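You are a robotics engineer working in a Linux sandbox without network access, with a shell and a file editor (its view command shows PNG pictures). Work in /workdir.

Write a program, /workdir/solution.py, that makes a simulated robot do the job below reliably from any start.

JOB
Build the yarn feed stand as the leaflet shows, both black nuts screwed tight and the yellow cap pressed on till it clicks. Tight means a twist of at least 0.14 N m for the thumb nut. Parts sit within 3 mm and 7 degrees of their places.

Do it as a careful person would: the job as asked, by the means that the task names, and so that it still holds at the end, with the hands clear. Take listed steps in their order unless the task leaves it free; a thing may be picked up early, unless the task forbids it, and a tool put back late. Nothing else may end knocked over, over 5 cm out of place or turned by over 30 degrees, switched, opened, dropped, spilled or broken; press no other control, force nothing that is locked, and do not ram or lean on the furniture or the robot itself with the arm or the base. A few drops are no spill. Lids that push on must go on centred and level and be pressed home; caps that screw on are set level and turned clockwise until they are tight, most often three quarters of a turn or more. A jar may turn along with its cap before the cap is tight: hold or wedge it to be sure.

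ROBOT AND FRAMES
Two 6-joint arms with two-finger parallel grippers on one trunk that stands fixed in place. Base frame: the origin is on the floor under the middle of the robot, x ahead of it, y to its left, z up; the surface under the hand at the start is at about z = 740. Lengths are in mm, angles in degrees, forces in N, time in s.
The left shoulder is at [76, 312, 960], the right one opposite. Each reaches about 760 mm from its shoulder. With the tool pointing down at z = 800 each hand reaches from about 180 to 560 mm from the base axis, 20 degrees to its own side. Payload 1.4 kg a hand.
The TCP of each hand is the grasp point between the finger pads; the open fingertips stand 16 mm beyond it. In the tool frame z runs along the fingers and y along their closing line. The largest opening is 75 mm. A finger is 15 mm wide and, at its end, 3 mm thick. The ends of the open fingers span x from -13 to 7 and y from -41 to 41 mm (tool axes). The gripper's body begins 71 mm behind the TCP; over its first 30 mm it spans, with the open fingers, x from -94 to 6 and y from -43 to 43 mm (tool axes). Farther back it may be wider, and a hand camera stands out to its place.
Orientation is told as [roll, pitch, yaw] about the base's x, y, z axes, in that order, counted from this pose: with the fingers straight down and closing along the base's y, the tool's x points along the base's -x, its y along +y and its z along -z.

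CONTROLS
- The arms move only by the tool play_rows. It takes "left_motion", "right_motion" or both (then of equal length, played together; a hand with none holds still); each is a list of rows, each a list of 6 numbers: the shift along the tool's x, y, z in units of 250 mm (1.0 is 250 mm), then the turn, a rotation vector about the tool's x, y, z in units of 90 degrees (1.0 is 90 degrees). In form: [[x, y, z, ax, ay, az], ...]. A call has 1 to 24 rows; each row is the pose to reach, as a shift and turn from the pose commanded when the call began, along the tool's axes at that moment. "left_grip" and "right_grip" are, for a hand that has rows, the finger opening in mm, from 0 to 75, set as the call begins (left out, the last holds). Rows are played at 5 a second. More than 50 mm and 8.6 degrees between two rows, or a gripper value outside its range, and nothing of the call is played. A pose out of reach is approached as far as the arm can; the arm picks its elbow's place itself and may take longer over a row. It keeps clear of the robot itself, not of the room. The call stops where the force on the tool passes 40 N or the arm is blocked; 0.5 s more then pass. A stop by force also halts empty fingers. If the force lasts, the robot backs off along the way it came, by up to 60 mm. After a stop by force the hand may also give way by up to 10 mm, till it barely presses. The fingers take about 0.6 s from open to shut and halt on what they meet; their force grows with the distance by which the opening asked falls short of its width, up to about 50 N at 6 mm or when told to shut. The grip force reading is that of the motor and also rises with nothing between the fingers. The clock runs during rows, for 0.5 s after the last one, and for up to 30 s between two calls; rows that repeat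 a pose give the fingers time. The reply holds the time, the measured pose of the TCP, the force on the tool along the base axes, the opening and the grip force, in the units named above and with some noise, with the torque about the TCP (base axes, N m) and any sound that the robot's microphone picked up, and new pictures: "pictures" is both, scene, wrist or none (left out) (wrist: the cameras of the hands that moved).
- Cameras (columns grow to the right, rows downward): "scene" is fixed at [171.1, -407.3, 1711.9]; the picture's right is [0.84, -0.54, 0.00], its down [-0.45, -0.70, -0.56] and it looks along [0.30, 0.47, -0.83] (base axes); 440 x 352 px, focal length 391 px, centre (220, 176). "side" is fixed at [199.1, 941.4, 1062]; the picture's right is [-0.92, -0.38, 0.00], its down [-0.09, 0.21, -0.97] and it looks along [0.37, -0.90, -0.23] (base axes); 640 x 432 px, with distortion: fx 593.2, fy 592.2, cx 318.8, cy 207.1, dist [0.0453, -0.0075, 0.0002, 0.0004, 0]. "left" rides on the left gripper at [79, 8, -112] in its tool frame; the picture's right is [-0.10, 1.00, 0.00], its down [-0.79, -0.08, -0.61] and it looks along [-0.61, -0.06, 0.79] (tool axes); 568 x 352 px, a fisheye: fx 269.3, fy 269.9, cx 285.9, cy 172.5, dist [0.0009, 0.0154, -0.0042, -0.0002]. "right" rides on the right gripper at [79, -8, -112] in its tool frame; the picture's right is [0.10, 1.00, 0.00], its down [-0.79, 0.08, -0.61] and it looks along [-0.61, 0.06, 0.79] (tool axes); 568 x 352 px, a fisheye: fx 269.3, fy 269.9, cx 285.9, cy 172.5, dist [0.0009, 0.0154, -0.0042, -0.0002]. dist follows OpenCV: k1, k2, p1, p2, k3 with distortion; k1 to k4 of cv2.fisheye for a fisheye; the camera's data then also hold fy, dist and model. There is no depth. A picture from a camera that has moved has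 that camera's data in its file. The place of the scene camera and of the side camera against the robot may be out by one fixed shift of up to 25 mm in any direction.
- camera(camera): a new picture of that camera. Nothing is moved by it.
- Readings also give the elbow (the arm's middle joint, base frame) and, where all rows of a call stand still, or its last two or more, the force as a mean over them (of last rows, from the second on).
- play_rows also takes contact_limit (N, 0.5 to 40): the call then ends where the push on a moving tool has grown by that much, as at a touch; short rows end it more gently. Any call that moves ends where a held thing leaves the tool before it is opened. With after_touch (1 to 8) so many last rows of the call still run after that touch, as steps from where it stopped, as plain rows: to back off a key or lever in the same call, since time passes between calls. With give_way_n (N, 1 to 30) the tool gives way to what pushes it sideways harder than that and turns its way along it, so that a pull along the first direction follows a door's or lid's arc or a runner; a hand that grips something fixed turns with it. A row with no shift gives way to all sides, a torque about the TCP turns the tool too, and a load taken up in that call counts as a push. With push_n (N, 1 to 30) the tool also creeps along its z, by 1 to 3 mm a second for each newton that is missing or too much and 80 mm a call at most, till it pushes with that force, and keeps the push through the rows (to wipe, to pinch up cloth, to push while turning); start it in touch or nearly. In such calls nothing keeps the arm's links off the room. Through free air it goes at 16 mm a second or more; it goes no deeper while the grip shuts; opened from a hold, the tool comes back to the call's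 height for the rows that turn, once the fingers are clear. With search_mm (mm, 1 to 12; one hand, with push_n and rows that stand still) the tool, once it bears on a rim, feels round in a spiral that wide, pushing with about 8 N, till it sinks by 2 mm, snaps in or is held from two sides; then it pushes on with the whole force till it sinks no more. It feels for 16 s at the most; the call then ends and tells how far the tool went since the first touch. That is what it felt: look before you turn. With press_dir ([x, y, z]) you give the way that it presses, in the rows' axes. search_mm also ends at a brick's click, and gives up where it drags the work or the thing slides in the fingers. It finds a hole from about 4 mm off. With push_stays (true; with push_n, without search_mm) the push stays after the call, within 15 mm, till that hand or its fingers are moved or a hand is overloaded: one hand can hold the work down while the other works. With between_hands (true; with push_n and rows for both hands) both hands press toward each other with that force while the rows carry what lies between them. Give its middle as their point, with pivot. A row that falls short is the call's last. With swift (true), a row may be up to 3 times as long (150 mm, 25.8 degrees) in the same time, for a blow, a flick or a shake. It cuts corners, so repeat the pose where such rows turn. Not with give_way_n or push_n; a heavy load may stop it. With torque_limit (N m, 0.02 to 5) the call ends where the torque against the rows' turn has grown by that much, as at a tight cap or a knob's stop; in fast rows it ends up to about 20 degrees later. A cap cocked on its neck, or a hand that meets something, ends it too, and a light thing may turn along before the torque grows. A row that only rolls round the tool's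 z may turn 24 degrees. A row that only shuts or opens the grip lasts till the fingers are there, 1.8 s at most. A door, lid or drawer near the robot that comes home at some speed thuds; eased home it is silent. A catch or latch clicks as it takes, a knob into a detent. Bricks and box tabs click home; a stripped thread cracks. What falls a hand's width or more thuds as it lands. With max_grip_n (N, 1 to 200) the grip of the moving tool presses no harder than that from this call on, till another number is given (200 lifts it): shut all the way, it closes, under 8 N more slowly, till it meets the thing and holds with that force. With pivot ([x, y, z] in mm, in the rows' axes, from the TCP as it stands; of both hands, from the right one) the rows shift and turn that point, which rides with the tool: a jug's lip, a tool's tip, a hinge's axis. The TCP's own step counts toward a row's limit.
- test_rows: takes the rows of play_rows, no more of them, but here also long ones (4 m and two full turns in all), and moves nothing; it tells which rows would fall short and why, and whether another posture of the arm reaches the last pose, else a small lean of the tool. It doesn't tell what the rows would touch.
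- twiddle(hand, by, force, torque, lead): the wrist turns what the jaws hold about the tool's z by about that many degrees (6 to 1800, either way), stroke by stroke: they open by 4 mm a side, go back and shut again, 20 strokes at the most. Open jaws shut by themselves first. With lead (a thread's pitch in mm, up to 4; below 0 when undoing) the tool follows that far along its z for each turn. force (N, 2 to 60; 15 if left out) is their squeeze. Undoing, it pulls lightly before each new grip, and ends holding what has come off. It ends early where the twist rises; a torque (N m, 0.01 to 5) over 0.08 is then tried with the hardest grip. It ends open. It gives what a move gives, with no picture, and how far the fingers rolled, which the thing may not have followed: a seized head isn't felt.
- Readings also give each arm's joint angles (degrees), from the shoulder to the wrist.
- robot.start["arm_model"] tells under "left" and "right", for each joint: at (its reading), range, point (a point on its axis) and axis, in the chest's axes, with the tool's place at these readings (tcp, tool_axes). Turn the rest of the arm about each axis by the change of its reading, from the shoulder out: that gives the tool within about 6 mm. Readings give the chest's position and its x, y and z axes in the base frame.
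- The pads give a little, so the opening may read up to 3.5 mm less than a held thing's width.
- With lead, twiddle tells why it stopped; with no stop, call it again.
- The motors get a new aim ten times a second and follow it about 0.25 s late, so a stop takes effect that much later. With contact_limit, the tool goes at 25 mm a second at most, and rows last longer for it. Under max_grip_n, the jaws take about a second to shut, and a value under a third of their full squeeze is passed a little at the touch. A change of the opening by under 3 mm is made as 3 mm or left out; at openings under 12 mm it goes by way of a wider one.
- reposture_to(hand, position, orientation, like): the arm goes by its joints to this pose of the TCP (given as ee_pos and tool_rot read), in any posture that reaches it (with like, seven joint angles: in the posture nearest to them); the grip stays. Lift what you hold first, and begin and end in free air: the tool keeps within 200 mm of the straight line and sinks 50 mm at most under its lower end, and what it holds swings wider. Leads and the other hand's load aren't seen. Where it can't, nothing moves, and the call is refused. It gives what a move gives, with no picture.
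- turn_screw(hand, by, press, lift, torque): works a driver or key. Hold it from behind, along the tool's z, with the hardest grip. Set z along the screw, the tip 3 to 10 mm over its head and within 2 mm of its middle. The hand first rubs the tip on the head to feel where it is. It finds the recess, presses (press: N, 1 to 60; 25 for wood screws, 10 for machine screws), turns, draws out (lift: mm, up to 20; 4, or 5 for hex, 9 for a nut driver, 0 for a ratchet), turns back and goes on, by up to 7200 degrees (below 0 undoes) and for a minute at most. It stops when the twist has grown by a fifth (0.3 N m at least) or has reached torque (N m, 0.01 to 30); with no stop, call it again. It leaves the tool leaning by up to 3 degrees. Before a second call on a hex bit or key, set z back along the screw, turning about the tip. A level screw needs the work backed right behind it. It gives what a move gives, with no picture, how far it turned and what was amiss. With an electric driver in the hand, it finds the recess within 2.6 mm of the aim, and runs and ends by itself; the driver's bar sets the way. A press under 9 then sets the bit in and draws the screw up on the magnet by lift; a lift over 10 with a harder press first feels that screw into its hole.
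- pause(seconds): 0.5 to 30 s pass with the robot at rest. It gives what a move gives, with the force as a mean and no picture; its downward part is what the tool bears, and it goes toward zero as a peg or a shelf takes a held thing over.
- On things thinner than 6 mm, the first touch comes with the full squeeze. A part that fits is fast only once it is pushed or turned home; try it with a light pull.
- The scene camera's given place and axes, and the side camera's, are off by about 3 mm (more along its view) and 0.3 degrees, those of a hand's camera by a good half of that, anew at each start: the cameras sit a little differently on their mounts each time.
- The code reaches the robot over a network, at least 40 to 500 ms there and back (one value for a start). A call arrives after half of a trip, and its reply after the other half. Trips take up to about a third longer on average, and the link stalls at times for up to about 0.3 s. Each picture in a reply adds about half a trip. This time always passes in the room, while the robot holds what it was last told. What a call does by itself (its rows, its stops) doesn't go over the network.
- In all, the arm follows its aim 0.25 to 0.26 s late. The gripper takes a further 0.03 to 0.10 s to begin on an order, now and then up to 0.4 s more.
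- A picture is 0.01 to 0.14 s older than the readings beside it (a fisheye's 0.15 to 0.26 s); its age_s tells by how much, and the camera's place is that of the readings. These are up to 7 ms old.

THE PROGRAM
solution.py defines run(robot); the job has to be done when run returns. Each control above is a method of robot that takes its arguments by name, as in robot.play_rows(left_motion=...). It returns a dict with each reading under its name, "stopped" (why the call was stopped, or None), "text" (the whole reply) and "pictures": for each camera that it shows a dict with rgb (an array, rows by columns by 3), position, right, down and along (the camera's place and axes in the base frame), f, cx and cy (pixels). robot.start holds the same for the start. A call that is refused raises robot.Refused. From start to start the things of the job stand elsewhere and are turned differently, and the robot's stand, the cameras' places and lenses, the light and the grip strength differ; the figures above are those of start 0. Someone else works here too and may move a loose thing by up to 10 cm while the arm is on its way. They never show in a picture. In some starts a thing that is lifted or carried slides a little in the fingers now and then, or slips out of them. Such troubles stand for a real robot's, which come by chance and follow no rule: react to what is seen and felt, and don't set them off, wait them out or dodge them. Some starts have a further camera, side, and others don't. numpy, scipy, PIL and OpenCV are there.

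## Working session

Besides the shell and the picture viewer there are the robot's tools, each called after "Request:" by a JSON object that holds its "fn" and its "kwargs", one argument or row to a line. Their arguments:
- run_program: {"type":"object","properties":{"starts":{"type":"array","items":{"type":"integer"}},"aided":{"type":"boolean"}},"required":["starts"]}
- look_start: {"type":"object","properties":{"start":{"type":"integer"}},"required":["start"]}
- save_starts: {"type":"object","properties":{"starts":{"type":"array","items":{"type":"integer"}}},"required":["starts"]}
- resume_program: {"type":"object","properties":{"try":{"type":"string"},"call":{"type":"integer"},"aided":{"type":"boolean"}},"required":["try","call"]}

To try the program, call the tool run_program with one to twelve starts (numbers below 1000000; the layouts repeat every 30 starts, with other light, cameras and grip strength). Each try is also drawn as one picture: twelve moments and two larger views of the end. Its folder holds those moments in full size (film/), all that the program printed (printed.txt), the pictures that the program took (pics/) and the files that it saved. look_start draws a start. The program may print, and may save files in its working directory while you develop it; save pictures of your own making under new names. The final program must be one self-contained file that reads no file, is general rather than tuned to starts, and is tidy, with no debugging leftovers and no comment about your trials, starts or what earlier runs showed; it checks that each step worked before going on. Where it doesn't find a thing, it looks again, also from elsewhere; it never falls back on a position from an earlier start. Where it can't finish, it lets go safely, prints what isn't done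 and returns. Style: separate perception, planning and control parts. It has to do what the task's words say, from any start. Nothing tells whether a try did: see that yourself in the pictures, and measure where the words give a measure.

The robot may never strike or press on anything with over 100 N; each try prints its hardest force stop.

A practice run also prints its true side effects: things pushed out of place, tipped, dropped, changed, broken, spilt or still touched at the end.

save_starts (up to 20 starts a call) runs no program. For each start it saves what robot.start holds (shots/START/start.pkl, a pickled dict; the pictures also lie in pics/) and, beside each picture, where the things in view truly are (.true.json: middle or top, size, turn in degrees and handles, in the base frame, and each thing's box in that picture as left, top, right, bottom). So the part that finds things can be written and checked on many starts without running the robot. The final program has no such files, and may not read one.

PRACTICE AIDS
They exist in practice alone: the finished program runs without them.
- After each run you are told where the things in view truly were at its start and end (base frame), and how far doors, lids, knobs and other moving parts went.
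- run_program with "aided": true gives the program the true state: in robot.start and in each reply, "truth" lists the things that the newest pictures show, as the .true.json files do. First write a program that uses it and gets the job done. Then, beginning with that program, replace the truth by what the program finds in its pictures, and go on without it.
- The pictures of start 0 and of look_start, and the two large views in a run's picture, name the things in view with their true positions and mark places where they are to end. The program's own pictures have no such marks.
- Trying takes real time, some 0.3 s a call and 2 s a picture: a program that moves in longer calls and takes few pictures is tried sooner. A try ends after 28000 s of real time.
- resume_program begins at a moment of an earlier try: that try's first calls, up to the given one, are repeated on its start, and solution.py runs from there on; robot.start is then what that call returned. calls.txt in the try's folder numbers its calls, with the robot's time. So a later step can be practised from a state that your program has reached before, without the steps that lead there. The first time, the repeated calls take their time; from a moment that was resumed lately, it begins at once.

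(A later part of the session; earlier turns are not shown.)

View /workdir/tmp/m.png

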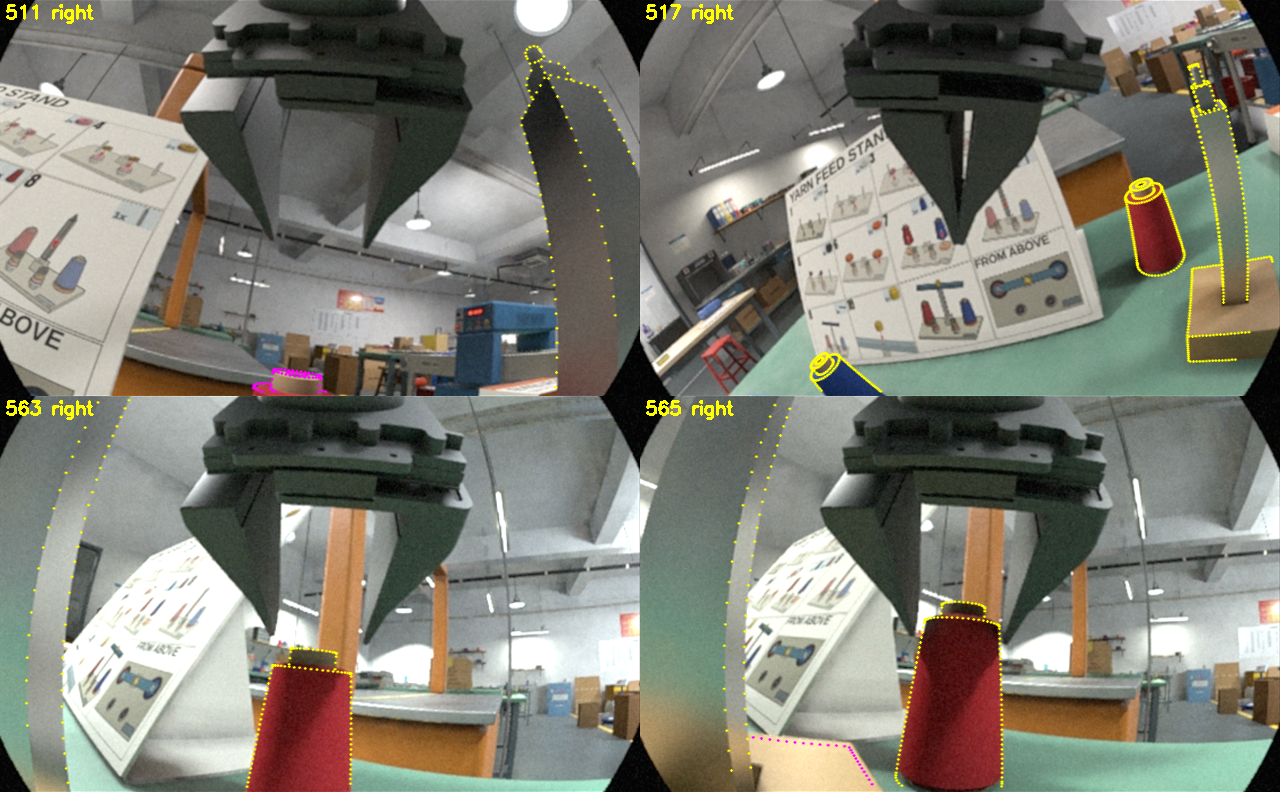

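```bash
cd /workdir && wc -l src/*.py dev/*.py && cat src/f_job.py
```

```text
   244 src/a_geometry.py
   121 src/b_models.py
   652 src/c_perception.py
   336 src/d_planning.py
   200 src/e_control.py
   594 src/f_job.py
    11 dev/build.py
     6 dev/crop.py
    24 dev/devtools.py
     9 dev/ed.py
    49 dev/exp1.py
    29 dev/exp10.py
    36 dev/exp11.py
    17 dev/exp12.py
    20 dev/exp13.py
    47 dev/exp2.py
    46 dev/exp3.py
    32 dev/exp4.py
    20 dev/exp5.py
    16 dev/exp6.py
    56 dev/exp7.py
     9 dev/exp8.py
    12 dev/exp9.py
    57 dev/harness.py
    26 dev/jl.py
    43 dev/kin.py
  2147 dev/lib.py
    78 dev/mock.py
    15 dev/mont.py
    57 dev/ov.py
    16 dev/pv.py
    21 dev/replay.py
    17 dev/st.py
    13 dev/tr.py
    57 dev/vis0.py
  5133 total


# ======================================================================================
# Job
# ======================================================================================

def note(*words):
    pass


class Job:
    """The leaflet's steps. Each is tried several times, and looked at before the next begins."""

    RESISTING, TIGHT = 0.15, 0.28  # N m as read; the wrist's own friction makes up to 0.1 of it

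    def __init__(self, robot):
        self.rig = Rig(robot)
        self.world, self.arms = self.rig.world, self.rig.arms
        self.base, self.mast = self.world.one("base"), self.world.one("mast")
        self.steps = self.leaflet()

    def leaflet(self):
        """The steps in their order: the kind of part, the side it is taken from, its place, how it is fitted."""
        def pair(kind, name, spots, mouth, rest, fit):
            return [(kind, side, Place(f"{side} {name}", side, self.base, spots[side], mouth, rest), fit) for side in spots]

        steps, height = [], COLLAR_TOP + 0.4
        for kind in ("tension disc", "wax ring", "brass weight"):
            steps += pair(kind, "post", POSTS, POST_TOP, height, self.drop_on)
            height += SHAPES[kind].height + 0.3
        steps += pair("thumb nut", "post", POSTS, POST_TOP, SHAFT_TOP, self.screw_on)
        steps += pair("cone seat", "spindle", SPINDLES, SPINDLE_TOP, PLATE_TOP + 0.8, self.drop_on)
        for kind, side, source in (("red cone", "left", "right"), ("blue cone", "right", "left")):
            place = Place(f"{side} spindle", side, self.base, SPINDLES[side], SPINDLE_TOP, PLATE_TOP + 12.5)
            steps.append((kind, source, place, self.drop_on))
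        return steps + [
            ("mast", "right", Place("socket", "right", self.base, SOCKET, SOCKET_TOP, PLATE_TOP + 1), self.drop_on),
            ("guide bar", "left", Place("mast", "right", self.mast, (0, 0), TENON_TOP, MAST_SHOULDER, PIN_TOP), self.lay_on),
            ("cap", "right", Place("mast", "right", self.mast, (0, 0), PIN_TOP, TENON_TOP), self.press_on)]

    def build(self):
        self.survey()
        while self.steps:
            self.carry_out(*self.steps[0])
            self.steps.pop(0)

    def carry_out(self, kind, side, place, fit):
        last = None
        for _ in range(8):
            try:
                if last:
                    self.recover(put_down=isinstance(last, BadGrip))
                return fit(self.choose(kind, side, place), place)
            except Trouble as trouble:
                print(f"{kind}: {trouble}")
                last = trouble
        raise Trouble(f"the {kind} could not be fitted")

    def recover(self, put_down):
        """Frees the hands after a trouble and takes note of what they have lost."""
        for arm in self.arms.values():
            arm.ease()
            thing = self.world.held(arm.hand)
            if thing and arm.hand.opening < 6:
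                thing.lose()
            elif thing:
                for _ in range(4):
                    if self.world.room_round(thing, thing.pose) < 12:
                        arm.rise(22)
            if not self.world.held(arm.hand) and arm.plan.clearance(arm.hand.joints[None])[0] < 15:
                arm.grip(max(arm.hand.opening + 16, 42))
                arm.back_off(45)
        for arm in self.arms.values():
            if put_down and self.world.held(arm.hand):
                self.put_down(arm, self.world.held(arm.hand))

    def leave(self):
        """Stands down what the hands still hold, and takes them clear."""
        if any(thing.held_by() for thing in self.world.things):
            with suppress(Trouble):
                self.recover(put_down=True)
        for arm in self.arms.values():
            with suppress(Trouble):
                self.retire(arm)

    def retire(self, *arms):
        for arm in arms:
            if np.abs(arm.hand.joints - arm.plan.home()).max() > 5 * DEG:
                arm.travel(arm.plan.home())

    # ---------------------------------------------------------------- finding

    def survey(self):
        for yaw, tilt, x, y in ((0, 0, 290, 220), (-20, 8, 410, 120)):
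            for arm in self.arms.values():
                side = arm.plan.outward
                tool = upright([x, y * side, TABLE_Z + 220], yaw * side * DEG) @ pose(tilted(tilt * DEG), [0, 0, 0])
                arm.travel(arm.reach(tool), opening=0)
                self.rig.look(arm)
        self.retire(*self.arms.values())
        self.search(self.world.things)

    def search(self, things):
        """Looks over the table until these things are known, beginning where a missing one was last seen."""
        spots = [np.array([x, y, TABLE_Z]) for x in (330, 500, 670) for y in range(-400, 401, 160)]
        missing = [thing for thing in things if not thing.known]
        last = [np.r_[thing.last_seen[:2], TABLE_Z] for thing in missing if thing.last_seen is not None]
        spots.sort(key=lambda spot: np.linalg.norm(spot - (last + [[500, 0, TABLE_Z]])[0]))
        for spot in last + spots:
            if all(thing.known for thing in missing):
                return
            note("search", [thing.kind for thing in missing if not thing.known], spot)
            arm = self.arms["left" if spot[1] > 0 else "right"]
            self.retire(self.rig.other(arm))
            self.view(arm, spot, distance=300, height=170)
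            self.rig.look(arm)

    def choose(self, kind, side, place):
        """The part of this kind that is in hand or at the place, or else the loose one farthest to this side."""
        for thing in self.world.all(kind):
            if thing.held_by() or thing.place is place:
                return thing
        self.search([self.base, *self.world.all(kind)])
        loose = [thing for thing in self.world.all(kind) if thing.loose()]
        if not (loose and self.base.known):
            raise Trouble(f"no {kind if self.base.known else 'base'} is to be seen")
        return max(loose, key=lambda thing: thing.pose[1, 3] * self.arms[side].plan.outward)

    def view(self, arm, target, **wishes):
        """Turns a hand's camera on the target; empty fingers are shut, to be out of the way."""
        arm.travel(arm.plan.viewpoint(target, **wishes), opening=0)

    def watch(self, arm, target):
        """Brings the other hand's camera to where it sees the target across this hand's line of sight."""
        self.view(self.rig.other(arm), target, across=target - arm.hand.camera[:3, 3])

    def look_at_held(self, arm, thing, carrier=None):
        """Finds out how the thing lies in the fingers now, and against what it is to go on; it may have slid."""
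        seen, carrier_seen = False, not carrier
        if carrier:
            carrier.nudged()
        for attempt, share in enumerate((0.1, 0.1, 1.0, 2.0)):
            if attempt:
                self.watch(arm, thing.pose[:3, 3])
            thing.loosen(thing.play() * share)
            sights = self.rig.look(*self.arms.values())
            seen, carrier_seen = sights.get(thing), carrier_seen or sights.get(carrier)
            note("held", thing.kind, seen, carrier_seen, untwist(invert(arm.hand.pose) @ thing.pose)[:3], arm.hand.opening, round(thing.doubt(carrier or arm.hand), 2))
            if seen and carrier_seen and (not carrier or thing.doubt(carrier) < 1.2):
                return
        if not seen:
            raise BadGrip(f"the {thing.kind} is not to be made out in the fingers")
        if not carrier_seen:
            raise Trouble(f"the {carrier.kind} is not to be made out")

    # ---------------------------------------------------------------- taking

    def taker(self, thing, place=None):
        """An arm, a handling and a grip to take the thing with and to bring it to the place, or None."""
        arms = sorted(self.arms.values(), key=lambda arm: -arm.plan.outward * thing.pose[1, 3])
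        for handling, arm in product([handling_of(thing)] + ([] if place and place.carrier else makeshifts(thing)), arms):
            grip, cost = arm.plan.grasp(thing, handling, place)
            if np.isfinite(cost):
                return arm, handling, grip
        return None

    def fetch(self, thing, place=None):
        """Takes the thing with an arm that can also bring it to its place, and gives that arm."""
        if thing.held_by():
            return self.arms[thing.held_by().side]
        for _ in range(4):
            if found := self.taker(thing, place):
                arm, handling, grip = found
                note("plan", arm.side, thing.kind, round(np.arccos(-grip[2, 2]) / DEG))
                self.retire(self.rig.other(arm))
                self.approach(arm, thing, handling, grip)
                self.take(arm, thing, handling)
                return arm
            if self.taker(thing):
                self.move_aside(thing, lambda: self.taker(thing, place))
            else:
                self.move_aside(self.obstacle(thing), lambda: self.taker(thing))
        raise Trouble(f"the {thing.kind} is out of reach")

    def obstacle(self, wanted):
        """The loose thing without which the wanted one could be taken."""
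        loose = [thing for thing in self.world.things if thing.loose() and thing is not wanted]
        for thing in sorted(loose, key=lambda thing: np.linalg.norm((thing.pose - wanted.pose)[:3, 3])):
            with thing.supposed(shift()):
                if self.taker(wanted):
                    return thing
        raise Trouble(f"the {wanted.kind} is out of reach")

    def move_aside(self, thing, helps):
        """Stands the thing on a spot where that helps with room to spare."""
        def helps_at(frame):
            with thing.supposed(frame):
                return helps()

        for spot in bare_spots(self.world, thing, np.eye(4))[:60]:
            if (all(helps_at(shift(x, y) @ spot.resting) for x, y in product((-25, 25), repeat=2))
                    and self.taker(thing, spot)):
                note("aside", thing.kind, spot.resting[:3, 3])
                return self.set_down(self.fetch(thing, spot), thing, spot)
        raise Trouble(f"there is no better spot for the {thing.kind}")

    def approach(self, arm, thing, handling, grip):
        """Brings the open fingers round the thing."""
        def look():
            before = thing.pose
            if not self.rig.look(arm).get(thing) and thing.known:
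                thing.lose()
            if not thing.known or np.linalg.norm((thing.pose - before)[:3, 3]) > 25:
                raise Trouble(f"the {thing.kind} is not where it was")

        goal = arm.reach(thing.pose @ grip)
        arm.travel(goal - 2.5 * arm.run_in(goal), opening=handling.opening)
        look()
        for _ in range(4):
            down = arm.swing(apply(thing.pose @ grip, FINGERTIP))
            above = shift(*(down / down[2] * (5 if handling.grounded else 0)))
            arm.settle(arm.reach(above @ thing.pose @ grip))
            look()
            miss = (invert(above @ thing.pose @ grip) @ arm.hand.pose)[:3, 3]
            note("take", thing.kind, miss)
            if np.linalg.norm(miss) < (3 if handling.grounded else 2):
                break
        if handling.grounded:
            arm.dip(0.5 * DEG + 8 / -down[2])

    def take(self, arm, thing, handling):
        """Shuts the fingers on the thing and lifts it."""
        hand = arm.hand
        arm.grip(0, max_grip_n=handling.squeeze)
        hand.strained()
        turn = askew(invert(thing.pose) @ hand.pose, thing.shape)
        if abs(turn) > 6 * DEG:
            pivot = shift(*apply(hand.pose, FINGERTIP))
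            thing.put(None, pivot @ upright([0, 0, 0], turn) @ invert(pivot) @ thing.pose, spread((4, 4, 0.5), DEG))
        thing.loosen(spread((2, 2, 0.1), (0.3 * DEG, 0.3 * DEG, 4 * DEG * bool(thing.shape.period))))
        seen = self.rig.look(arm).get(thing)
        note("  shut", seen, hand.opening, (invert(hand.pose) @ thing.pose)[:3, 3])
        if not (thing.known and abs(hand.opening - handling.width + 1) < 4):
            raise Trouble(f"the fingers did not get the {thing.kind}")
        thing.centred_in(hand)
        if handling.grounded:
            hand.touches(FINGERTIP, thing.pose[2, 3])
        thing.pass_to(hand)
        for height in (14, 24) if thing is self.mast else (20,):
            arm.rise(height)
        hand.strained()

    def put_down(self, arm, thing):
        """Stands the held thing on the table, if there is a spot for it with this grip."""
        grip = invert(thing.pose) @ arm.hand.pose
        for spot in bare_spots(self.world, thing, np.eye(4)):
            frames = arm.plan.turned(thing.shape, spot.resting)
            if arm.plan.placing_cost(frames, [grip], spot, handling_of(thing).opening).min() < 3:
                return self.set_down(arm, thing, spot)

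    def set_down(self, arm, thing, spot):
        frame = spot.resting @ arm.plan.facing(thing, handling_of(thing), spot)
        self.retire(self.rig.other(arm))
        self.hover(arm, thing, shift(z=12) @ frame)
        with suppress(BadGrip):
            self.look_at_held(arm, thing)
        self.bring(arm, thing, shift(z=6) @ frame)
        self.bring(arm, thing, shift(z=-3) @ frame, learn=False)
        note("set down", (invert(frame) @ thing.pose)[:3, 3], round(lean_of(thing.pose) / DEG, 1))
        thing.put(None, frame, spread((3, 3, 0.2), (0, 0, 3 * DEG * bool(thing.shape.period))))
        self.let_go(arm, handling_of(thing).opening)
        arm.back_off(35)
        if not self.rig.look(*self.arms.values()).get(thing):
            thing.lose()
            raise Trouble(f"the {thing.kind} does not stand where it was put")

    # ---------------------------------------------------------------- fitting

    def holding(self, arm, thing, frame):
        return arm.reach(frame @ invert(thing.pose) @ arm.hand.pose)

    def hover(self, arm, thing, frame):
        goal = self.holding(arm, thing, frame)
        arm.travel(goal - arm.run_in(goal))

    def bring(self, arm, thing, frame, **options):
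        """A fine move that brings the held thing straight down to this pose."""
        arm.settle(self.holding(arm, thing, frame), (invert(arm.hand.pose) @ thing.pose)[:3, 3], **options)

    def present(self, arm, thing, place, facing):
< truncated lines 328-330 >
...ing)
        self.watch(arm, place.frame(place.tip)[:3, 3])
        self.look_at_held(arm, thing)
        self.bring(arm, thing, place.frame(place.tip + 6) @ facing)
        self.look_at_held(arm, thing, place.carrier)

    def engage(self, arm, thing, place, facing, depth=6.0, enough=3.0):
        """Brings the thing's foot past the tip of its place, feeling round where it lands on the rim."""
        def entered(what):
            past = place.tip - place.height(thing)
            if 0.3 * enough < past < enough + 2:
                place.carrier.nudged()
                arm.hand.strained()
                self.rig.look(*self.arms.values())
            note("  ", what, place.offset(thing)[:2], round(past, 1), round(place.tip - place.height(thing), 1), arm.force)
            return place.tip - place.height(thing) > enough

        for attempt in range(1, 13):
            self.bring(arm, thing, place.frame(place.tip - depth) @ facing, learn=False)
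            if entered("land"):
                return
            for widest in (2.0, 2.6):
                arm.rub(thing.pose[:3, 3], place.frame(0)[:3, 3], 1.5, widest)
                if entered("rub"):
                    return
            self.bring(arm, thing, place.frame(place.tip + 6) @ facing)
            if attempt % 2 == 0:
                self.watch(arm, place.frame(place.tip)[:3, 3])
            self.look_at_held(arm, thing, place.carrier)
        raise BadGrip(f"the {thing.kind} does not go on")

    def lower(self, arm, thing, place, facing):
        """Takes the thing down its axis until it rests or goes no farther."""
        stride = 12
        for _ in range(6):
            height = place.offset(thing)[2]
            goal = place.frame(place.rest + max(height - stride, -2.5)) @ facing
            arm.glide(goal @ invert(thing.pose) @ arm.hand.pose, pace=6)
            note("   lower", place.offset(thing), arm.force)
            if place.offset(thing)[2] > max(4, height - stride + 6):
                arm.rub(thing.pose[:3, 3], place.frame(0)[:3, 3], 2.5, 2.0)
                note("   rub", place.offset(thing), arm.force)
            if place.offset(thing)[2] < 3 or place.offset(thing)[2] > height - 6:
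                return
            stride = 28

    def lodge(self, thing, place, height):
        """From now on the thing belongs to its place, and is expected at this height on its axis."""
        yaw = yaw_of(invert(place.frame(0)) @ thing.pose) if thing.kind == "guide bar" else 0.0
        thing.put(place.carrier, upright([*place.at, height], wrap(yaw, np.pi)),
                  spread((0.4, 0.4, 1.0), (DEG, DEG, 2 * DEG * (thing.kind == "guide bar"))))
        thing.place, thing.seated = place, False

    def check_on(self, arm, thing, place, leeway):
        """Makes sure by sight that the held thing is on its axis and may be let go."""
        arm.ease()
        arm.hand.strained()
        self.look_at_held(arm, thing, place.carrier)
        note("check on", place.offset(thing))
        if np.linalg.norm(place.offset(thing)) > leeway:
            raise Trouble(f"the {thing.kind} has not gone on")

    def let_go(self, arm, opening):
        arm.ease()
        arm.grip(opening)
        arm.hand.strained()

    def confirm(self, arm, thing, place, leeway=3.0):
        """Makes sure by sight that the thing sits in its place."""
        for _ in range(4):
            seen = self.rig.look(*self.arms.values()).get(thing)
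            note("confirm", seen, place.offset(thing), round(lean_of(thing.pose) / DEG, 1))
            if seen and np.linalg.norm(place.offset(thing)) < leeway and lean_of(thing.pose) < 7 * DEG:
                thing.seated = True
                return
            target = apply(thing.pose, thing.shape.centre)
            self.retire(self.rig.other(arm))
            self.view(arm, target)
            self.watch(arm, target)
        thing.lose()
        raise Trouble(f"the {thing.kind} does not sit on the {place.name}")

    def nearest_arm(self, thing):
        return self.arms["left" if thing.pose[1, 3] > 0 else "right"]

    def drop_on(self, thing, place):
        """Fits a part that slides home by its own weight."""
        arm, handling = self.nearest_arm(thing), handling_of(thing)
        if thing.place is not place:
            arm = self.fetch(thing, place)
            facing = arm.plan.facing(thing, handling, place)
            self.present(arm, thing, place, facing)
            self.engage(arm, thing, place, facing)
            self.lower(arm, thing, place, facing)
            self.lodge(thing, place, place.rest)
            self.let_go(arm, handling.opening)
            arm.back_off(30)
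        self.confirm(arm, thing, place)

    # ---------------------------------------------------------------- the nuts

    def screw_on(self, nut, place):
        arm, handling = self.arms[place.side], handling_of(nut)
        if nut.place is place:
            self.confirm(arm, nut, place, leeway=9)
        else:
            arm = self.fetch(nut, place)
            self.start_thread(arm, nut, place, handling)
        self.run_down(arm, nut, place, handling)
        arm.back_off(30)
        self.confirm(arm, nut, place)

    def start_thread(self, arm, nut, place, handling):
        grip, start, end = arm.plan.stroke(place.frame(place.mouth), [invert(nut.pose) @ arm.hand.pose], handling.opening)
        facing = upright([0, 0, 0], (start + 2 * end) / 3 if start - end < 90 * DEG else (start + end) / 2 + 20 * DEG)
        self.present(arm, nut, place, facing)
        self.engage(arm, nut, place, facing, depth=4.5, enough=1.5)
        self.retire(self.rig.other(arm))
        height, grip = place.height(nut), invert(nut.pose) @ arm.hand.pose
        self.lodge(nut, place, height)
        arm.check(arm.orbit(place.frame(height - 4), grip, end + wrap(yaw_of(facing) - end), end, 8 * DEG))
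        self.let_go(arm, handling.opening)

    def run_down(self, arm, nut, place, handling):
        """Turns the nut stroke by stroke until it is tight."""
        grip, start, end = arm.plan.stroke(place.frame(place.rest), handling.grips, handling.opening)
        note("stroke", round(np.arccos(-grip[2, 2]) / DEG), round((start - end) / DEG))
        height, turned, unseen = place.height(nut), 0.0, 2 * np.pi
        if np.linalg.norm((arm.hand.pose - nut.pose)[:3, 3]) > 20:
            self.retire(self.rig.other(arm))
            goal = arm.reach(place.frame(height) @ upright([0, 0, 0], start) @ grip)
            arm.travel(goal - 2.5 * arm.run_in(goal), opening=handling.opening)
            self.rig.look(arm)
            arm.settle(arm.reach(place.frame(height) @ upright([0, 0, 0], start) @ grip))
        while turned < 10 * 2 * np.pi:
            self.regrip(arm, place.frame(height), grip, start)
            if unseen > 1.9 * np.pi:
                nut.loosen(spread((0.2, 0.2, 1.5), 0))
                if self.rig.look(arm).get(nut):
                    height, unseen = place.height(nut), 0.0
                note("  nut at", round(height, 2), unseen)
            self.pinch(arm, handling, 30)
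            resists = self.turn(arm, place.frame(height - 1), grip, start, end, height < place.rest + 2)
            arm.grip(handling.opening)
            turned, unseen = turned + start - end, unseen + start - end
            height -= THREAD_PITCH * (start - end) / (2 * np.pi)
            due, height = height < place.rest - 0.5, max(height, place.rest)
            self.lodge(nut, place, height)
            if resists or due:
                self.regrip(arm, place.frame(height), grip, (start + end) / 2 + 15 * DEG)
                if self.tighten(arm, place.frame(height), handling):
                    return
        raise Trouble("the nut does not get tight")

    def regrip(self, arm, axis, grip, yaw):
        """Takes the open fingers back round the nut."""
        now = invert(axis) @ arm.hand.pose
        start = yaw + wrap(np.arctan2(-now[0, 1], now[1, 1]) - yaw + 80 * DEG) - 80 * DEG
        goal = axis @ upright([0, 0, 0], yaw) @ grip
        off = untwist(invert(axis @ upright([0, 0, 0], start) @ grip) @ arm.hand.pose)
        if np.linalg.norm(off[:3]) > 5 or np.linalg.norm(off[3:]) > 4 * DEG:
            arm.glide(axis @ upright([0, 0, 4], start) @ grip)
        arm.check(arm.orbit(axis @ shift(z=1), grip, start, yaw, 14 * DEG))
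        for _ in range(3):
            note("  back", (invert(goal) @ arm.hand.pose)[:3, 3])
            if np.linalg.norm((invert(goal) @ arm.hand.pose)[:3, 3]) < 3.2:
                return
            arm.settle(arm.reach(goal))

    def pinch(self, arm, handling, squeeze):
        arm.grip(0, max_grip_n=squeeze)
        if abs(arm.hand.opening - handling.width + 1) > 4:
            arm.grip(handling.opening)
            raise Trouble("the fingers have shut on nothing")

    def turn(self, arm, axis, grip, start, end, wary):
        """One stroke; a wary one goes in short stages and ends where the nut resists. Tells whether it did."""
        for a, b in pairwise(np.linspace(start, end, 5 if wary else 2)):
            stopped = arm.orbit(axis, grip, a, b)
            astray = (invert(axis @ upright([0, 0, 0], b) @ grip) @ arm.hand.pose)[:3, 3]
            note("  turned", round(b / DEG), arm.torque[2], astray, arm.hand.opening)
            if stopped or (wary and (arm.torque[2] > self.RESISTING or np.linalg.norm(astray) > 6)):
                return True
        return False

    def tighten(self, arm, axis, handling):
        """Twists with the hardest grip, a little more at a time so that the thread is safe. Tells if it holds."""
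        self.pinch(arm, handling, 200)
        joints, grip, twists = arm.hand.joints, invert(axis) @ arm.hand.pose, []
        for ahead in np.arange(1.2, 9, 0.5) * DEG:
            goal = arm.plan.solve(axis @ upright([0, 0, 0], -ahead) @ grip, joints, arm.hand.slack)[0]
            arm.check(arm.play([arm.leading(joints, goal)] * 3))
            twists.append(arm.torque[2])
            if len(twists) > 1 and min(twists[-2:]) > self.TIGHT or len(twists) > 5 and max(twists) < self.RESISTING:
                break
        note("  tighten", np.array(twists))
        arm.grip(handling.opening)
        return np.median(twists[-3:]) > self.TIGHT - 0.03

    # ---------------------------------------------------------------- the bar and the cap

    def pass_on(self, giver, bar, place):
        """The other hand takes the bar by its faces, the only way in which it can reach the mast's top."""
        taker = self.rig.other(giver)
        frame, grip = taker.plan.meeting(giver.plan, bar, BAR_BY_FACES, place)
        note("meeting", frame[:3, 3], round(yaw_of(frame) / DEG), untwist(grip))
        self.retire(taker)
        giver.travel(self.holding(giver, bar, frame))
        taker.travel(taker.reach(bar.pose @ grip @ shift(z=-55)), opening=60)
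        self.look_at_held(giver, bar)
        for back in (25, 0, 0, 0):
            taker.steer(bar.pose @ grip @ shift(z=-back))
            self.rig.look(*self.arms.values())
            miss = untwist(invert(bar.pose @ grip) @ taker.hand.pose)
            note("  reach", miss[:3], miss[3:] / DEG)
            if np.linalg.norm(miss[:3]) < 3.5:
                break
        taker.grip(0, max_grip_n=BAR_BY_FACES.squeeze)
        note("  shut", taker.hand.opening)
        if abs(taker.hand.opening - BAR_BY_FACES.width) > 4:
            taker.grip(60)
            taker.back_off(45)
            raise Trouble("the second hand did not get the bar")
        giver.grip(44)
        bar.pass_to(taker.hand)
        giver.back_off(40)
        taker.hand.strained()
        bar.loosen(spread((2, 2, 2), 2 * DEG))
        self.look_at_held(taker, bar)
        return taker

    def lay_on(self, bar, place):
        arm = self.nearest_arm(bar)
        if bar.place is not place:
            arm = self.fetch(bar)
            if arm.hand.opening > BAR_BY_FACES.width + 5:
                arm = self.pass_on(arm, bar, place)
            facing = arm.plan.facing(bar, BAR_BY_FACES, place)
            self.present(arm, bar, place, facing)
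            checkpoint(self, "bar presented")
            self.engage(arm, bar, place, facing)
            self.find_tenon(arm, bar, place, facing)
            self.lower(arm, bar, place, facing)
            self.check_on(arm, bar, place, leeway=6)
            self.lodge(bar, place, place.rest)
            self.let_go(arm, BAR_BY_FACES.opening)
            arm.back_off(45)
        self.confirm(arm, bar, place)

    def find_tenon(self, arm, bar, place, facing):
        """With the pin through the bar's hole, feels round until the hole drops over the tenon."""
        for attempt in range(12):
            arm.glide(place.frame(place.mouth - 4) @ facing @ invert(bar.pose) @ arm.hand.pose, pace=4)
            note("   tenon", place.offset(bar)[:2], round(place.mouth - place.height(bar), 1), arm.force)
            if place.height(bar) > place.mouth - 3:
                arm.rub(bar.pose[:3, 3], place.frame(0)[:3, 3], 1.5, (2.0, 2.6, 3.2)[attempt % 3])
                note("   rub", place.offset(bar)[:2], round(place.mouth - place.height(bar), 1), arm.force)
            if place.height(bar) < place.mouth - 3:
                return
            if attempt % 3 == 2:
                self.look_at_held(arm, bar, place.carrier)
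        raise Trouble("the bar does not go over the tenon")

    def press_on(self, cap, place):
        arm, handling, clicks = self.arms[place.side], handling_of(cap), self.rig.clicks
        if cap.place is place:
            self.confirm(arm, cap, place, leeway=5)
            grip, cost = arm.plan.grasp(cap, handling)
            self.retire(self.rig.other(arm))
            self.approach(arm, cap, handling, grip)
        else:
            arm = self.fetch(cap, place)
            facing = arm.plan.facing(cap, handling, place)
            self.present(arm, cap, place, facing)
            checkpoint(self, "cap held")
            self.engage(arm, cap, place, facing)
        point = cap.pose[:3, 3]
        self.pinch(arm, handling, 200)
        for force in range(4, 33, 2):
            stopped = arm.play(arm.plan.steps([arm.aim, arm.bearing_down(point, [0, 0, -force])], 8, 3 * DEG))
            note("  press", force, arm.force, arm.torque)
            if self.rig.clicks > clicks or stopped:
                break
        if self.rig.clicks == clicks and cap.held_by():
            self.check_on(arm, cap, place, leeway=4)
        self.lodge(cap, place, place.rest)
        self.let_go(arm, handling.opening)
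        arm.back_off(30)
        self.confirm(arm, cap, place)
        if self.rig.clicks == clicks:
            raise Trouble("the cap has not clicked")


def run(robot):
    job = Job(robot)
    try:
        job.build()
    except Trouble as trouble:
        print(f"Giving up: {trouble}.")
        for kind, _, place, _ in job.steps:
            print(f"Not done: {kind} on the {place.name}.")
    job.leave()
```

```bash
cd /workdir && cat src/a_geometry.py src/b_models.py
```

```text
"""Builds the yarn feed stand with two arms and their hand cameras.

Geometry    rigid motions, convex solids, the arm's joint chain
Models      the shapes and colours of the parts and of the gripper
Perception  fits the shapes to pictures; one filter holds the parts' places and the arms' errors
Planning    grasps, viewpoints and routes that are within reach and keep clear of things
Control     moves of the soft joints, with their friction allowed for
Job         the leaflet's steps, each checked before the next

Lengths are in mm, angles in radians, forces in N.
"""
from contextlib import contextmanager, suppress
from itertools import pairwise, product

import cv2
import numpy as np
from scipy.optimize import lsq_linear
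from scipy.spatial import ConvexHull
from scipy.spatial.distance import cdist
from scipy.spatial.transform import Rotation

DEG = np.pi / 180
UP = np.array([0.0, 0.0, 1.0])
TABLE_Z = 740.0
LEAFLET_X = 660.0  # the leaflet stands beyond this line
TOOL_DOWN = np.diag([-1.0, 1.0, -1.0])
RANDOM = np.random.default_rng(0)


# ======================================================================================
# Geometry
# ======================================================================================

def skew(v):
    return np.cross(np.eye(3), np.asarray(v, float)[..., None, :])


def rotation(vector):
    """Rotation matrices of rotation vectors."""
    angle = np.linalg.norm(vector, axis=-1)[..., None, None] + 1e-12
    k = skew(vector) / angle
    return np.eye(3) + np.sin(angle) * k + (1 - np.cos(angle)) * k @ k


def pose(turn, place):
    place = np.asarray(place, float)
    result = np.zeros(np.broadcast_shapes(turn.shape[:-2], place.shape[:-1]) + (4, 4))
    result[..., :3, :3], result[..., :3, 3], result[..., 3, 3] = turn, place, 1
    return result


def shift(x=0.0, y=0.0, z=0.0):
    return pose(np.eye(3), [x, y, z])


def upright(place, yaw=0.0):
    return pose(rotation(np.multiply.outer(yaw, UP)), place)


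def invert(frame):
    back = np.swapaxes(frame[..., :3, :3], -1, -2)
    return pose(back, -(back @ frame[..., :3, 3:])[..., 0])


def apply(frame, points):
    """Points (n, 3) or one point, given in the frame, in the frame's parent."""
    points = np.asarray(points, float)
    place = frame[..., :3, 3] if points.ndim == 1 else frame[..., None, :3, 3]
    return points @ np.swapaxes(frame[..., :3, :3], -1, -2) + place


def twist(six):
    """The motion made of a shift (first three) and a rotation vector (last three)."""
    six = np.asarray(six, float)
    return pose(rotation(six[..., 3:]), six[..., :3])


def untwist(frame):
    place = frame[..., :3, 3]
    turn = Rotation.from_matrix(frame[..., :3, :3].reshape(-1, 3, 3)).as_rotvec()
    return np.concatenate([place, turn.reshape(place.shape)], axis=-1)


def adjoint(frame):
    """Takes small twists in the frame's axes to twists in its parent's."""
    result = np.zeros((6, 6))
    result[:3, :3] = result[3:, 3:] = frame[:3, :3]
    result[:3, 3:] = skew(frame[:3, 3]) @ frame[:3, :3]
    return result


def spread(shifts, turns):
    """Covariance of a twist with these standard deviations."""
    return np.diag(np.r_[np.broadcast_to(shifts, 3), np.broadcast_to(turns, 3)] ** 2.0)


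def yaw_of(frame):
    return np.arctan2(frame[1, 0], frame[0, 0])


def lean_of(frame):
    return np.arccos(np.clip(frame[2, 2], -1, 1))


def wrap(angle, period=2 * np.pi):
    return (angle + period / 2) % period - period / 2


def line(start, end, step=2.5):
    """Samples of an edge: rows of a point and the stretch of edge that it stands for."""
    start, end = np.asarray(start, float), np.asarray(end, float)
    count = int(np.clip(np.linalg.norm(end - start) / step, 2, 50))
    stride = (end - start) / count
    return np.c_[start + np.outer(np.arange(count) + 0.5, stride), np.tile(stride, (count, 1))]


def circle(x, y, z, radius):
    count = int(np.clip(radius * 3, 12, 48))
    angle = (np.arange(count) + 0.5) * 2 * np.pi / count
    cos, sin, stride = np.cos(angle), np.sin(angle), 2 * np.pi * radius / count
    return np.c_[x + radius * cos, y + radius * sin, z + 0 * cos, -sin * stride, cos * stride, 0 * cos]


def rectangle(x, y, z, half_x, half_y):
    corners = [(x + i * half_x, y + j * half_y, z) for i, j in ((-1, -1), (1, -1), (1, 1), (-1, 1))]
    return np.vstack([line(corners[i - 1], corners[i]) for i in range(4)])


class Solid:
    """A convex solid, kept as the planes round the given corners."""

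    def __init__(self, corners, colour=None):
        self.corners, self.colour = np.array(corners, float), colour
        self.planes = np.unique(ConvexHull(self.corners).equations.round(5), axis=0)
        self.centre = (self.corners.min(0) + self.corners.max(0)) / 2
        self.radius = np.linalg.norm(self.corners - self.centre, axis=1).max()

    def distance(self, points):
        """Lower bound of the points' distances to the solid; below zero inside it."""
        to_ball = np.linalg.norm(points - self.centre, axis=-1) - self.radius
        return np.maximum((points @ self.planes[:, :3].T + self.planes[:, 3]).max(-1), to_ball)

    def hit(self, eye, rays):
        """How far each unit ray from the eye runs until it enters the solid."""
        depth = np.full(len(rays), np.inf)
        to_centre = self.centre - eye
        near = to_centre @ to_centre - (rays @ to_centre) ** 2 < self.radius ** 2
        if near.any():
            rate = rays[near] @ self.planes[:, :3].T
            rate[np.abs(rate) < 1e-9] = 1e-9
            reach = -(self.planes[:, :3] @ eye + self.planes[:, 3] + 0.05) / rate
            enter = np.where(rate < 0, reach, -np.inf).max(1)
            leave = np.where(rate > 0, reach, np.inf).min(1)
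            depth[near] = np.where((leave > enter) & (enter > 0), enter, np.inf)
        return depth


class Box(Solid):
    def __init__(self, half_x, half_y, bottom, top, colour=None, at=(0, 0)):
        feet = list(product((at[0] - half_x, at[0] + half_x), (at[1] - half_y, at[1] + half_y)))
        super().__init__([(*foot, z) for foot in feet for z in (bottom, top)], colour)
        self.outline = np.vstack([rectangle(*at, z, half_x, half_y) for z in (bottom, top)]
                                 + [line((*foot, bottom), (*foot, top)) for foot in feet])

    def edges(self, eye):
        return self.outline


class Drum(Solid):
    """An upright cylinder, or a cut cone where a top radius is given."""

    def __init__(self, radius, bottom, top, colour=None, at=(0, 0), top_radius=None):
        self.at, self.ends = at, ((radius, bottom), (top_radius or radius, top))
        super().__init__([self.rim(end, k * np.pi / 8) for end in self.ends for k in range(16)], colour)
        self.rims = np.vstack([circle(*at, z, r) for r, z in self.ends])

    def rim(self, end, angle):
        return self.at[0] + end[0] * np.cos(angle), self.at[1] + end[0] * np.sin(angle), end[1]

    def edges(self, eye):
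        (r0, z0), (r1, z1) = self.ends
        dx, dy = eye[:2] - self.at
        radius = r0 + (r1 - r0) * (eye[2] - z0) / (z1 - z0)
        facing, half = np.arctan2(dy, dx), np.arccos(np.clip(radius / np.hypot(dx, dy), -1, 1))
        flanks = [line(*(self.rim(end, facing + s * half) for end in self.ends)) for s in (-1, 1)]
        return np.vstack([self.rims] + flanks)


class Chain:
    """An arm's six joints as the robot describes them."""

    JOINTS = [0, 1, 3, 4, 5, 6]

    def __init__(self, start, side):
        model = start["arm_model"][side]
        chest = pose(np.array(start["chest axes"]).T, start["chest position"])
        self.rest = np.radians(model["at"])[self.JOINTS]
        self.limits = np.radians(model["range"])[self.JOINTS].T
        self.points = apply(chest, np.array(model["point"])[self.JOINTS])
        axes = np.array(model["axis"])[self.JOINTS] @ chest[:3, :3].T
        self.axes = axes / np.linalg.norm(axes, axis=1, keepdims=True)
        self.tool = twist(untwist(chest @ pose(np.array(model["tool_axes"]).T, model["tcp"])))

    def links(self, joints, errors=None):
        """How each link has moved from its rest place, with small errors in the joints' seats."""
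        turns = rotation(self.axes * (joints - self.rest)[..., None])
        steps = pose(turns, self.points - (turns @ self.points[..., None])[..., 0])
        if errors is not None:
            steps = pose(np.eye(3), self.points) @ twist(errors) @ pose(np.eye(3), -self.points) @ steps
        for i in range(1, 6):
            steps[..., i, :, :] = steps[..., i - 1, :, :] @ steps[..., i, :, :]
        return steps

    def forward(self, joints):
        return self.links(joints)[..., 5, :, :] @ self.tool

    def skeleton(self, links):
        """The joints' points and axes."""
        turns = links[..., :3, :3]
        return (turns @ self.points[..., None])[..., 0] + links[..., :3, 3], (turns @ self.axes[..., None])[..., 0]

    def jacobian(self, joints, point=(0, 0, 0)):
        """Speed of a point of the tool, and the tool's turning, for each joint (base axes)."""
        links = self.links(joints)
        points, axes = self.skeleton(links)
        lever = apply(links[..., 5, :, :] @ self.tool, point)[..., None, :] - points
        return np.swapaxes(np.concatenate([np.cross(axes, lever), axes], -1), -1, -2)

    def solve(self, targets, guess, forward=None):
        """Joint angles for tool poses, and by how much each pose is missed."""
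        joints = np.array(np.broadcast_to(guess, targets.shape[:-2] + (6,)))
        weight = np.repeat([1.0, 200.0], 3)
        for _ in range(25):
            tool = (forward or self.forward)(joints)
            turn = targets[..., :3, :3] @ np.swapaxes(tool[..., :3, :3], -1, -2)
            miss = untwist(pose(turn, targets[..., :3, 3] - tool[..., :3, 3])) * weight
            if np.abs(miss).max() < 0.02:
                break
            slope = self.jacobian(joints) * weight[:, None]
            back = np.swapaxes(slope, -1, -2)
            step = np.linalg.solve(back @ slope + 20 * np.eye(6), back @ miss[..., None])[..., 0]
            step /= np.maximum(1, np.abs(step).max(-1, keepdims=True) / 0.35)
            joints = np.clip(joints + step, *self.limits)
        return joints, np.linalg.norm(miss, axis=-1)


# ======================================================================================
# Models: each shape stands on z = 0 of its own frame
# ======================================================================================

# Ranges of hue (degrees), saturation, and brightness against the table's.
COLOURS = {
    "table": ((120, 175), (0.1, 0.5), (0.35, 9)),
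    "plate": ((-180, 360), (-1, 0.15), (0.5, 9)),
    "silver": ((-180, 360), (-1, 0.17), (0.6, 9)),
    "black": ((-180, 360), (-1, 0.5), (-1, 0.6)),
    "wood": ((26, 45), (0.23, 0.6), (0.25, 9)),
    "brass": ((30, 53), (0.47, 2), (0.2, 9)),
    "yellow": ((44, 62), (0.58, 2), (0.25, 9)),
    "orange": ((12, 29), (0.55, 2), (0.25, 9)),
    "red": ((-12, 10), (0.58, 2), (0.12, 9)),
    "pink": ((-25, 10), (0.2, 0.55), (0.3, 9)),
    "blue": ((213, 240), (0.5, 2), (0.12, 9)),
    "slate": ((182, 213), (0.19, 0.55), (0.25, 9)),
}


class Shape:
    """Solids and drawn edges of a kind of thing; `period` is the yaw after which it looks the same."""

    def __init__(self, solids, marks=(), period=0.0):
        self.solids, self.marks, self.period = solids, list(marks), period
        self.colour = solids[0].colour
        corners = np.vstack([solid.corners for solid in solids])
        self.low, self.high = corners.min(0), corners.max(0)
        self.centre, self.size = (self.low + self.high) / 2, np.linalg.norm(self.high - self.low) / 2
        self.height, self.radius = self.high[2], self.high[1]
        margin = np.clip(self.size / 2, 8, 20)
        cloud = RANDOM.uniform(solids[0].corners.min(0) - margin, solids[0].corners.max(0) + margin, (6000, 3))
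        gap = solids[0].distance(cloud)
        self.inside = cloud[gap < -1][:120]
        self.around = cloud[(gap > 2) & (np.abs(cloud[:, 2] - solids[0].centre[2]) < self.height / 2)][:120]

    def edges(self, eye):
        return np.vstack([solid.edges(eye) for solid in self.solids] + self.marks)


def ring_shape(radius, height, bore, colour):
    return Shape([Drum(radius, 0, height, colour)], [circle(0, 0, height, bore)])


def cone_shape(colour):
    return Shape([Drum(26.8, 0, 80.2, colour, top_radius=18.8), Drum(11, 80.2, 89.2, "wood")],
                 [circle(0, 0, 89.2, 4.7)])


# Places on the base; its x runs to the right along the long side, its y to the rear.
POSTS = {"left": (-45.0, -39.7), "right": (45.0, -39.7)}
SPINDLES = {"left": (-90.1, 35.3), "right": (90.1, 35.3)}
SOCKET = (0.0, 35.3)
PLATE_TOP, COLLAR_TOP, SHAFT_TOP, POST_TOP, SPINDLE_TOP, SOCKET_TOP = 12.7, 25.3, 61.6, 70.5, 78.5, 43.3
MAST_SHOULDER, TENON_TOP, PIN_TOP, MAST_IN_BLOCK = 159.1, 172.2, 182.7, 6.0
THREAD_PITCH = 1.0


def base_shape():
    solids = [Box(130, 74.4, 0, PLATE_TOP, "plate"), Box(16, 16, PLATE_TOP, SOCKET_TOP, "plate", SOCKET)]
    for at in POSTS.values():
        solids += [Drum(10.6, PLATE_TOP, COLLAR_TOP, at=at), Drum(3.9, COLLAR_TOP, SHAFT_TOP, at=at),
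                   Drum(2.8, SHAFT_TOP, POST_TOP - 1, at=at)]
    solids += [Drum(3.9, PLATE_TOP, SPINDLE_TOP - 1, at=at) for at in SPINDLES.values()]
    marks = [rectangle(*SOCKET, SOCKET_TOP, 9.05, 9.05), rectangle(100.3, -53.4, PLATE_TOP, 24.8, 4.9)]
    return Shape(solids, marks, 2 * np.pi)


SHAPES = {
    "base": base_shape(),
    "strip": Shape([Box(110, 25.7, 0, 7.6, "wood")], period=np.pi),
    "block": Shape([Box(35, 35, 0, 30.7, "wood")], period=np.pi / 2),
    "tension disc": ring_shape(17.05, 8.8, 4.1, "silver"),
    "wax ring": ring_shape(15.0, 11.7, 4.1, "pink"),
    "brass weight": ring_shape(12.9, 9.7, 4.1, "brass"),
    "thumb nut": ring_shape(12.7, 11.5, 2.9, "black"),
    "cone seat": ring_shape(26.8, 9.9, 4.0, "orange"),
    "red cone": cone_shape("red"),
    "blue cone": cone_shape("blue"),
    "mast": Shape([Box(9, 9, 0, MAST_SHOULDER), Box(4.8, 4.8, MAST_SHOULDER, TENON_TOP),
                   Drum(2.7, TENON_TOP, PIN_TOP)], period=np.pi / 2),
    "guide bar": Shape([Box(105, 11.9, 0, 12.9, "slate")],
                       [rectangle(0, 0, 12.9, 5.35, 5.35)]
                       + [circle(x, 0, 12.9, r) for x in (-89.8, 89.8) for r in (6.5, 2.4)], np.pi),
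    "cap": Shape([Drum(10.9, 0, 12.3, "yellow"), Drum(10.9, 12.3, 16.6, "yellow", top_radius=7)]),
}
FIXTURES = ("base", "strip", "block")
KIT = {"base": 1, "strip": 2, "block": 1, "red cone": 1, "blue cone": 1, "cone seat": 2, "guide bar": 1,
       "cap": 1, "wax ring": 2, "tension disc": 2, "thumb nut": 2, "brass weight": 2}

# The gripper in tool axes. A finger's sections are (z, far x, near x, thickness).
FINGER_SECTIONS = np.array([(16, -3, 7, 3), (9, -7, 9.5, 3.5), (-19, -28, 10, 7), (-54, -52, 10, 23),
                            (-71, -64, 9, 25)], float)
FINGERS = [Solid([(x, side * y, z) for z, far, near, thick in sections
                  for x in (far - 1, near + 1) for y in (-0.8, thick + 1)])
           for side in (-1, 1) for sections in (FINGER_SECTIONS[:3], FINGER_SECTIONS[2:])]
FINGERTIP = (7.0, 0.0, 16.0)
PALM = Box(52, 46, -200, -63, at=(-43, 0))
LIMB = Box(38, 38, -30, 270)

TRUNK = Box(150, 480, TABLE_Z, 1030)  # in the base frame


def gripper_balls():
    """Balls (x, y, z, radius, jaw) that fill the gripper; jaw is -1 or 1 on a finger, else 0."""
    balls = []
    for z in (14, 9, 3, -4, -12, -22, -34, -47, -60):
        far, near, thick = (np.interp(-z, -FINGER_SECTIONS[:, 0], FINGER_SECTIONS[:, k]) for k in (1, 2, 3))
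        radius = max(2, thick / 2)
        for x, jaw in product(np.linspace(far + radius, near - radius, 3 if z > 0 else 5), (-1, 1)):
            balls.append((x, jaw * radius, z, radius, jaw))
    balls += [(x, y, -85, 20, 0) for x in (-75, -43, -11) for y in (-32, 0, 32)]
    balls += [(-44.6, 0, z, 44, 0) for z in (-125, -165)]
    balls += [(81, 0, -115, 24, 0), (50, 0, -125, 18, 0), (20, 0, -130, 18, 0)]
    return np.array(balls)


GRIPPER_BALLS = gripper_balls()
```

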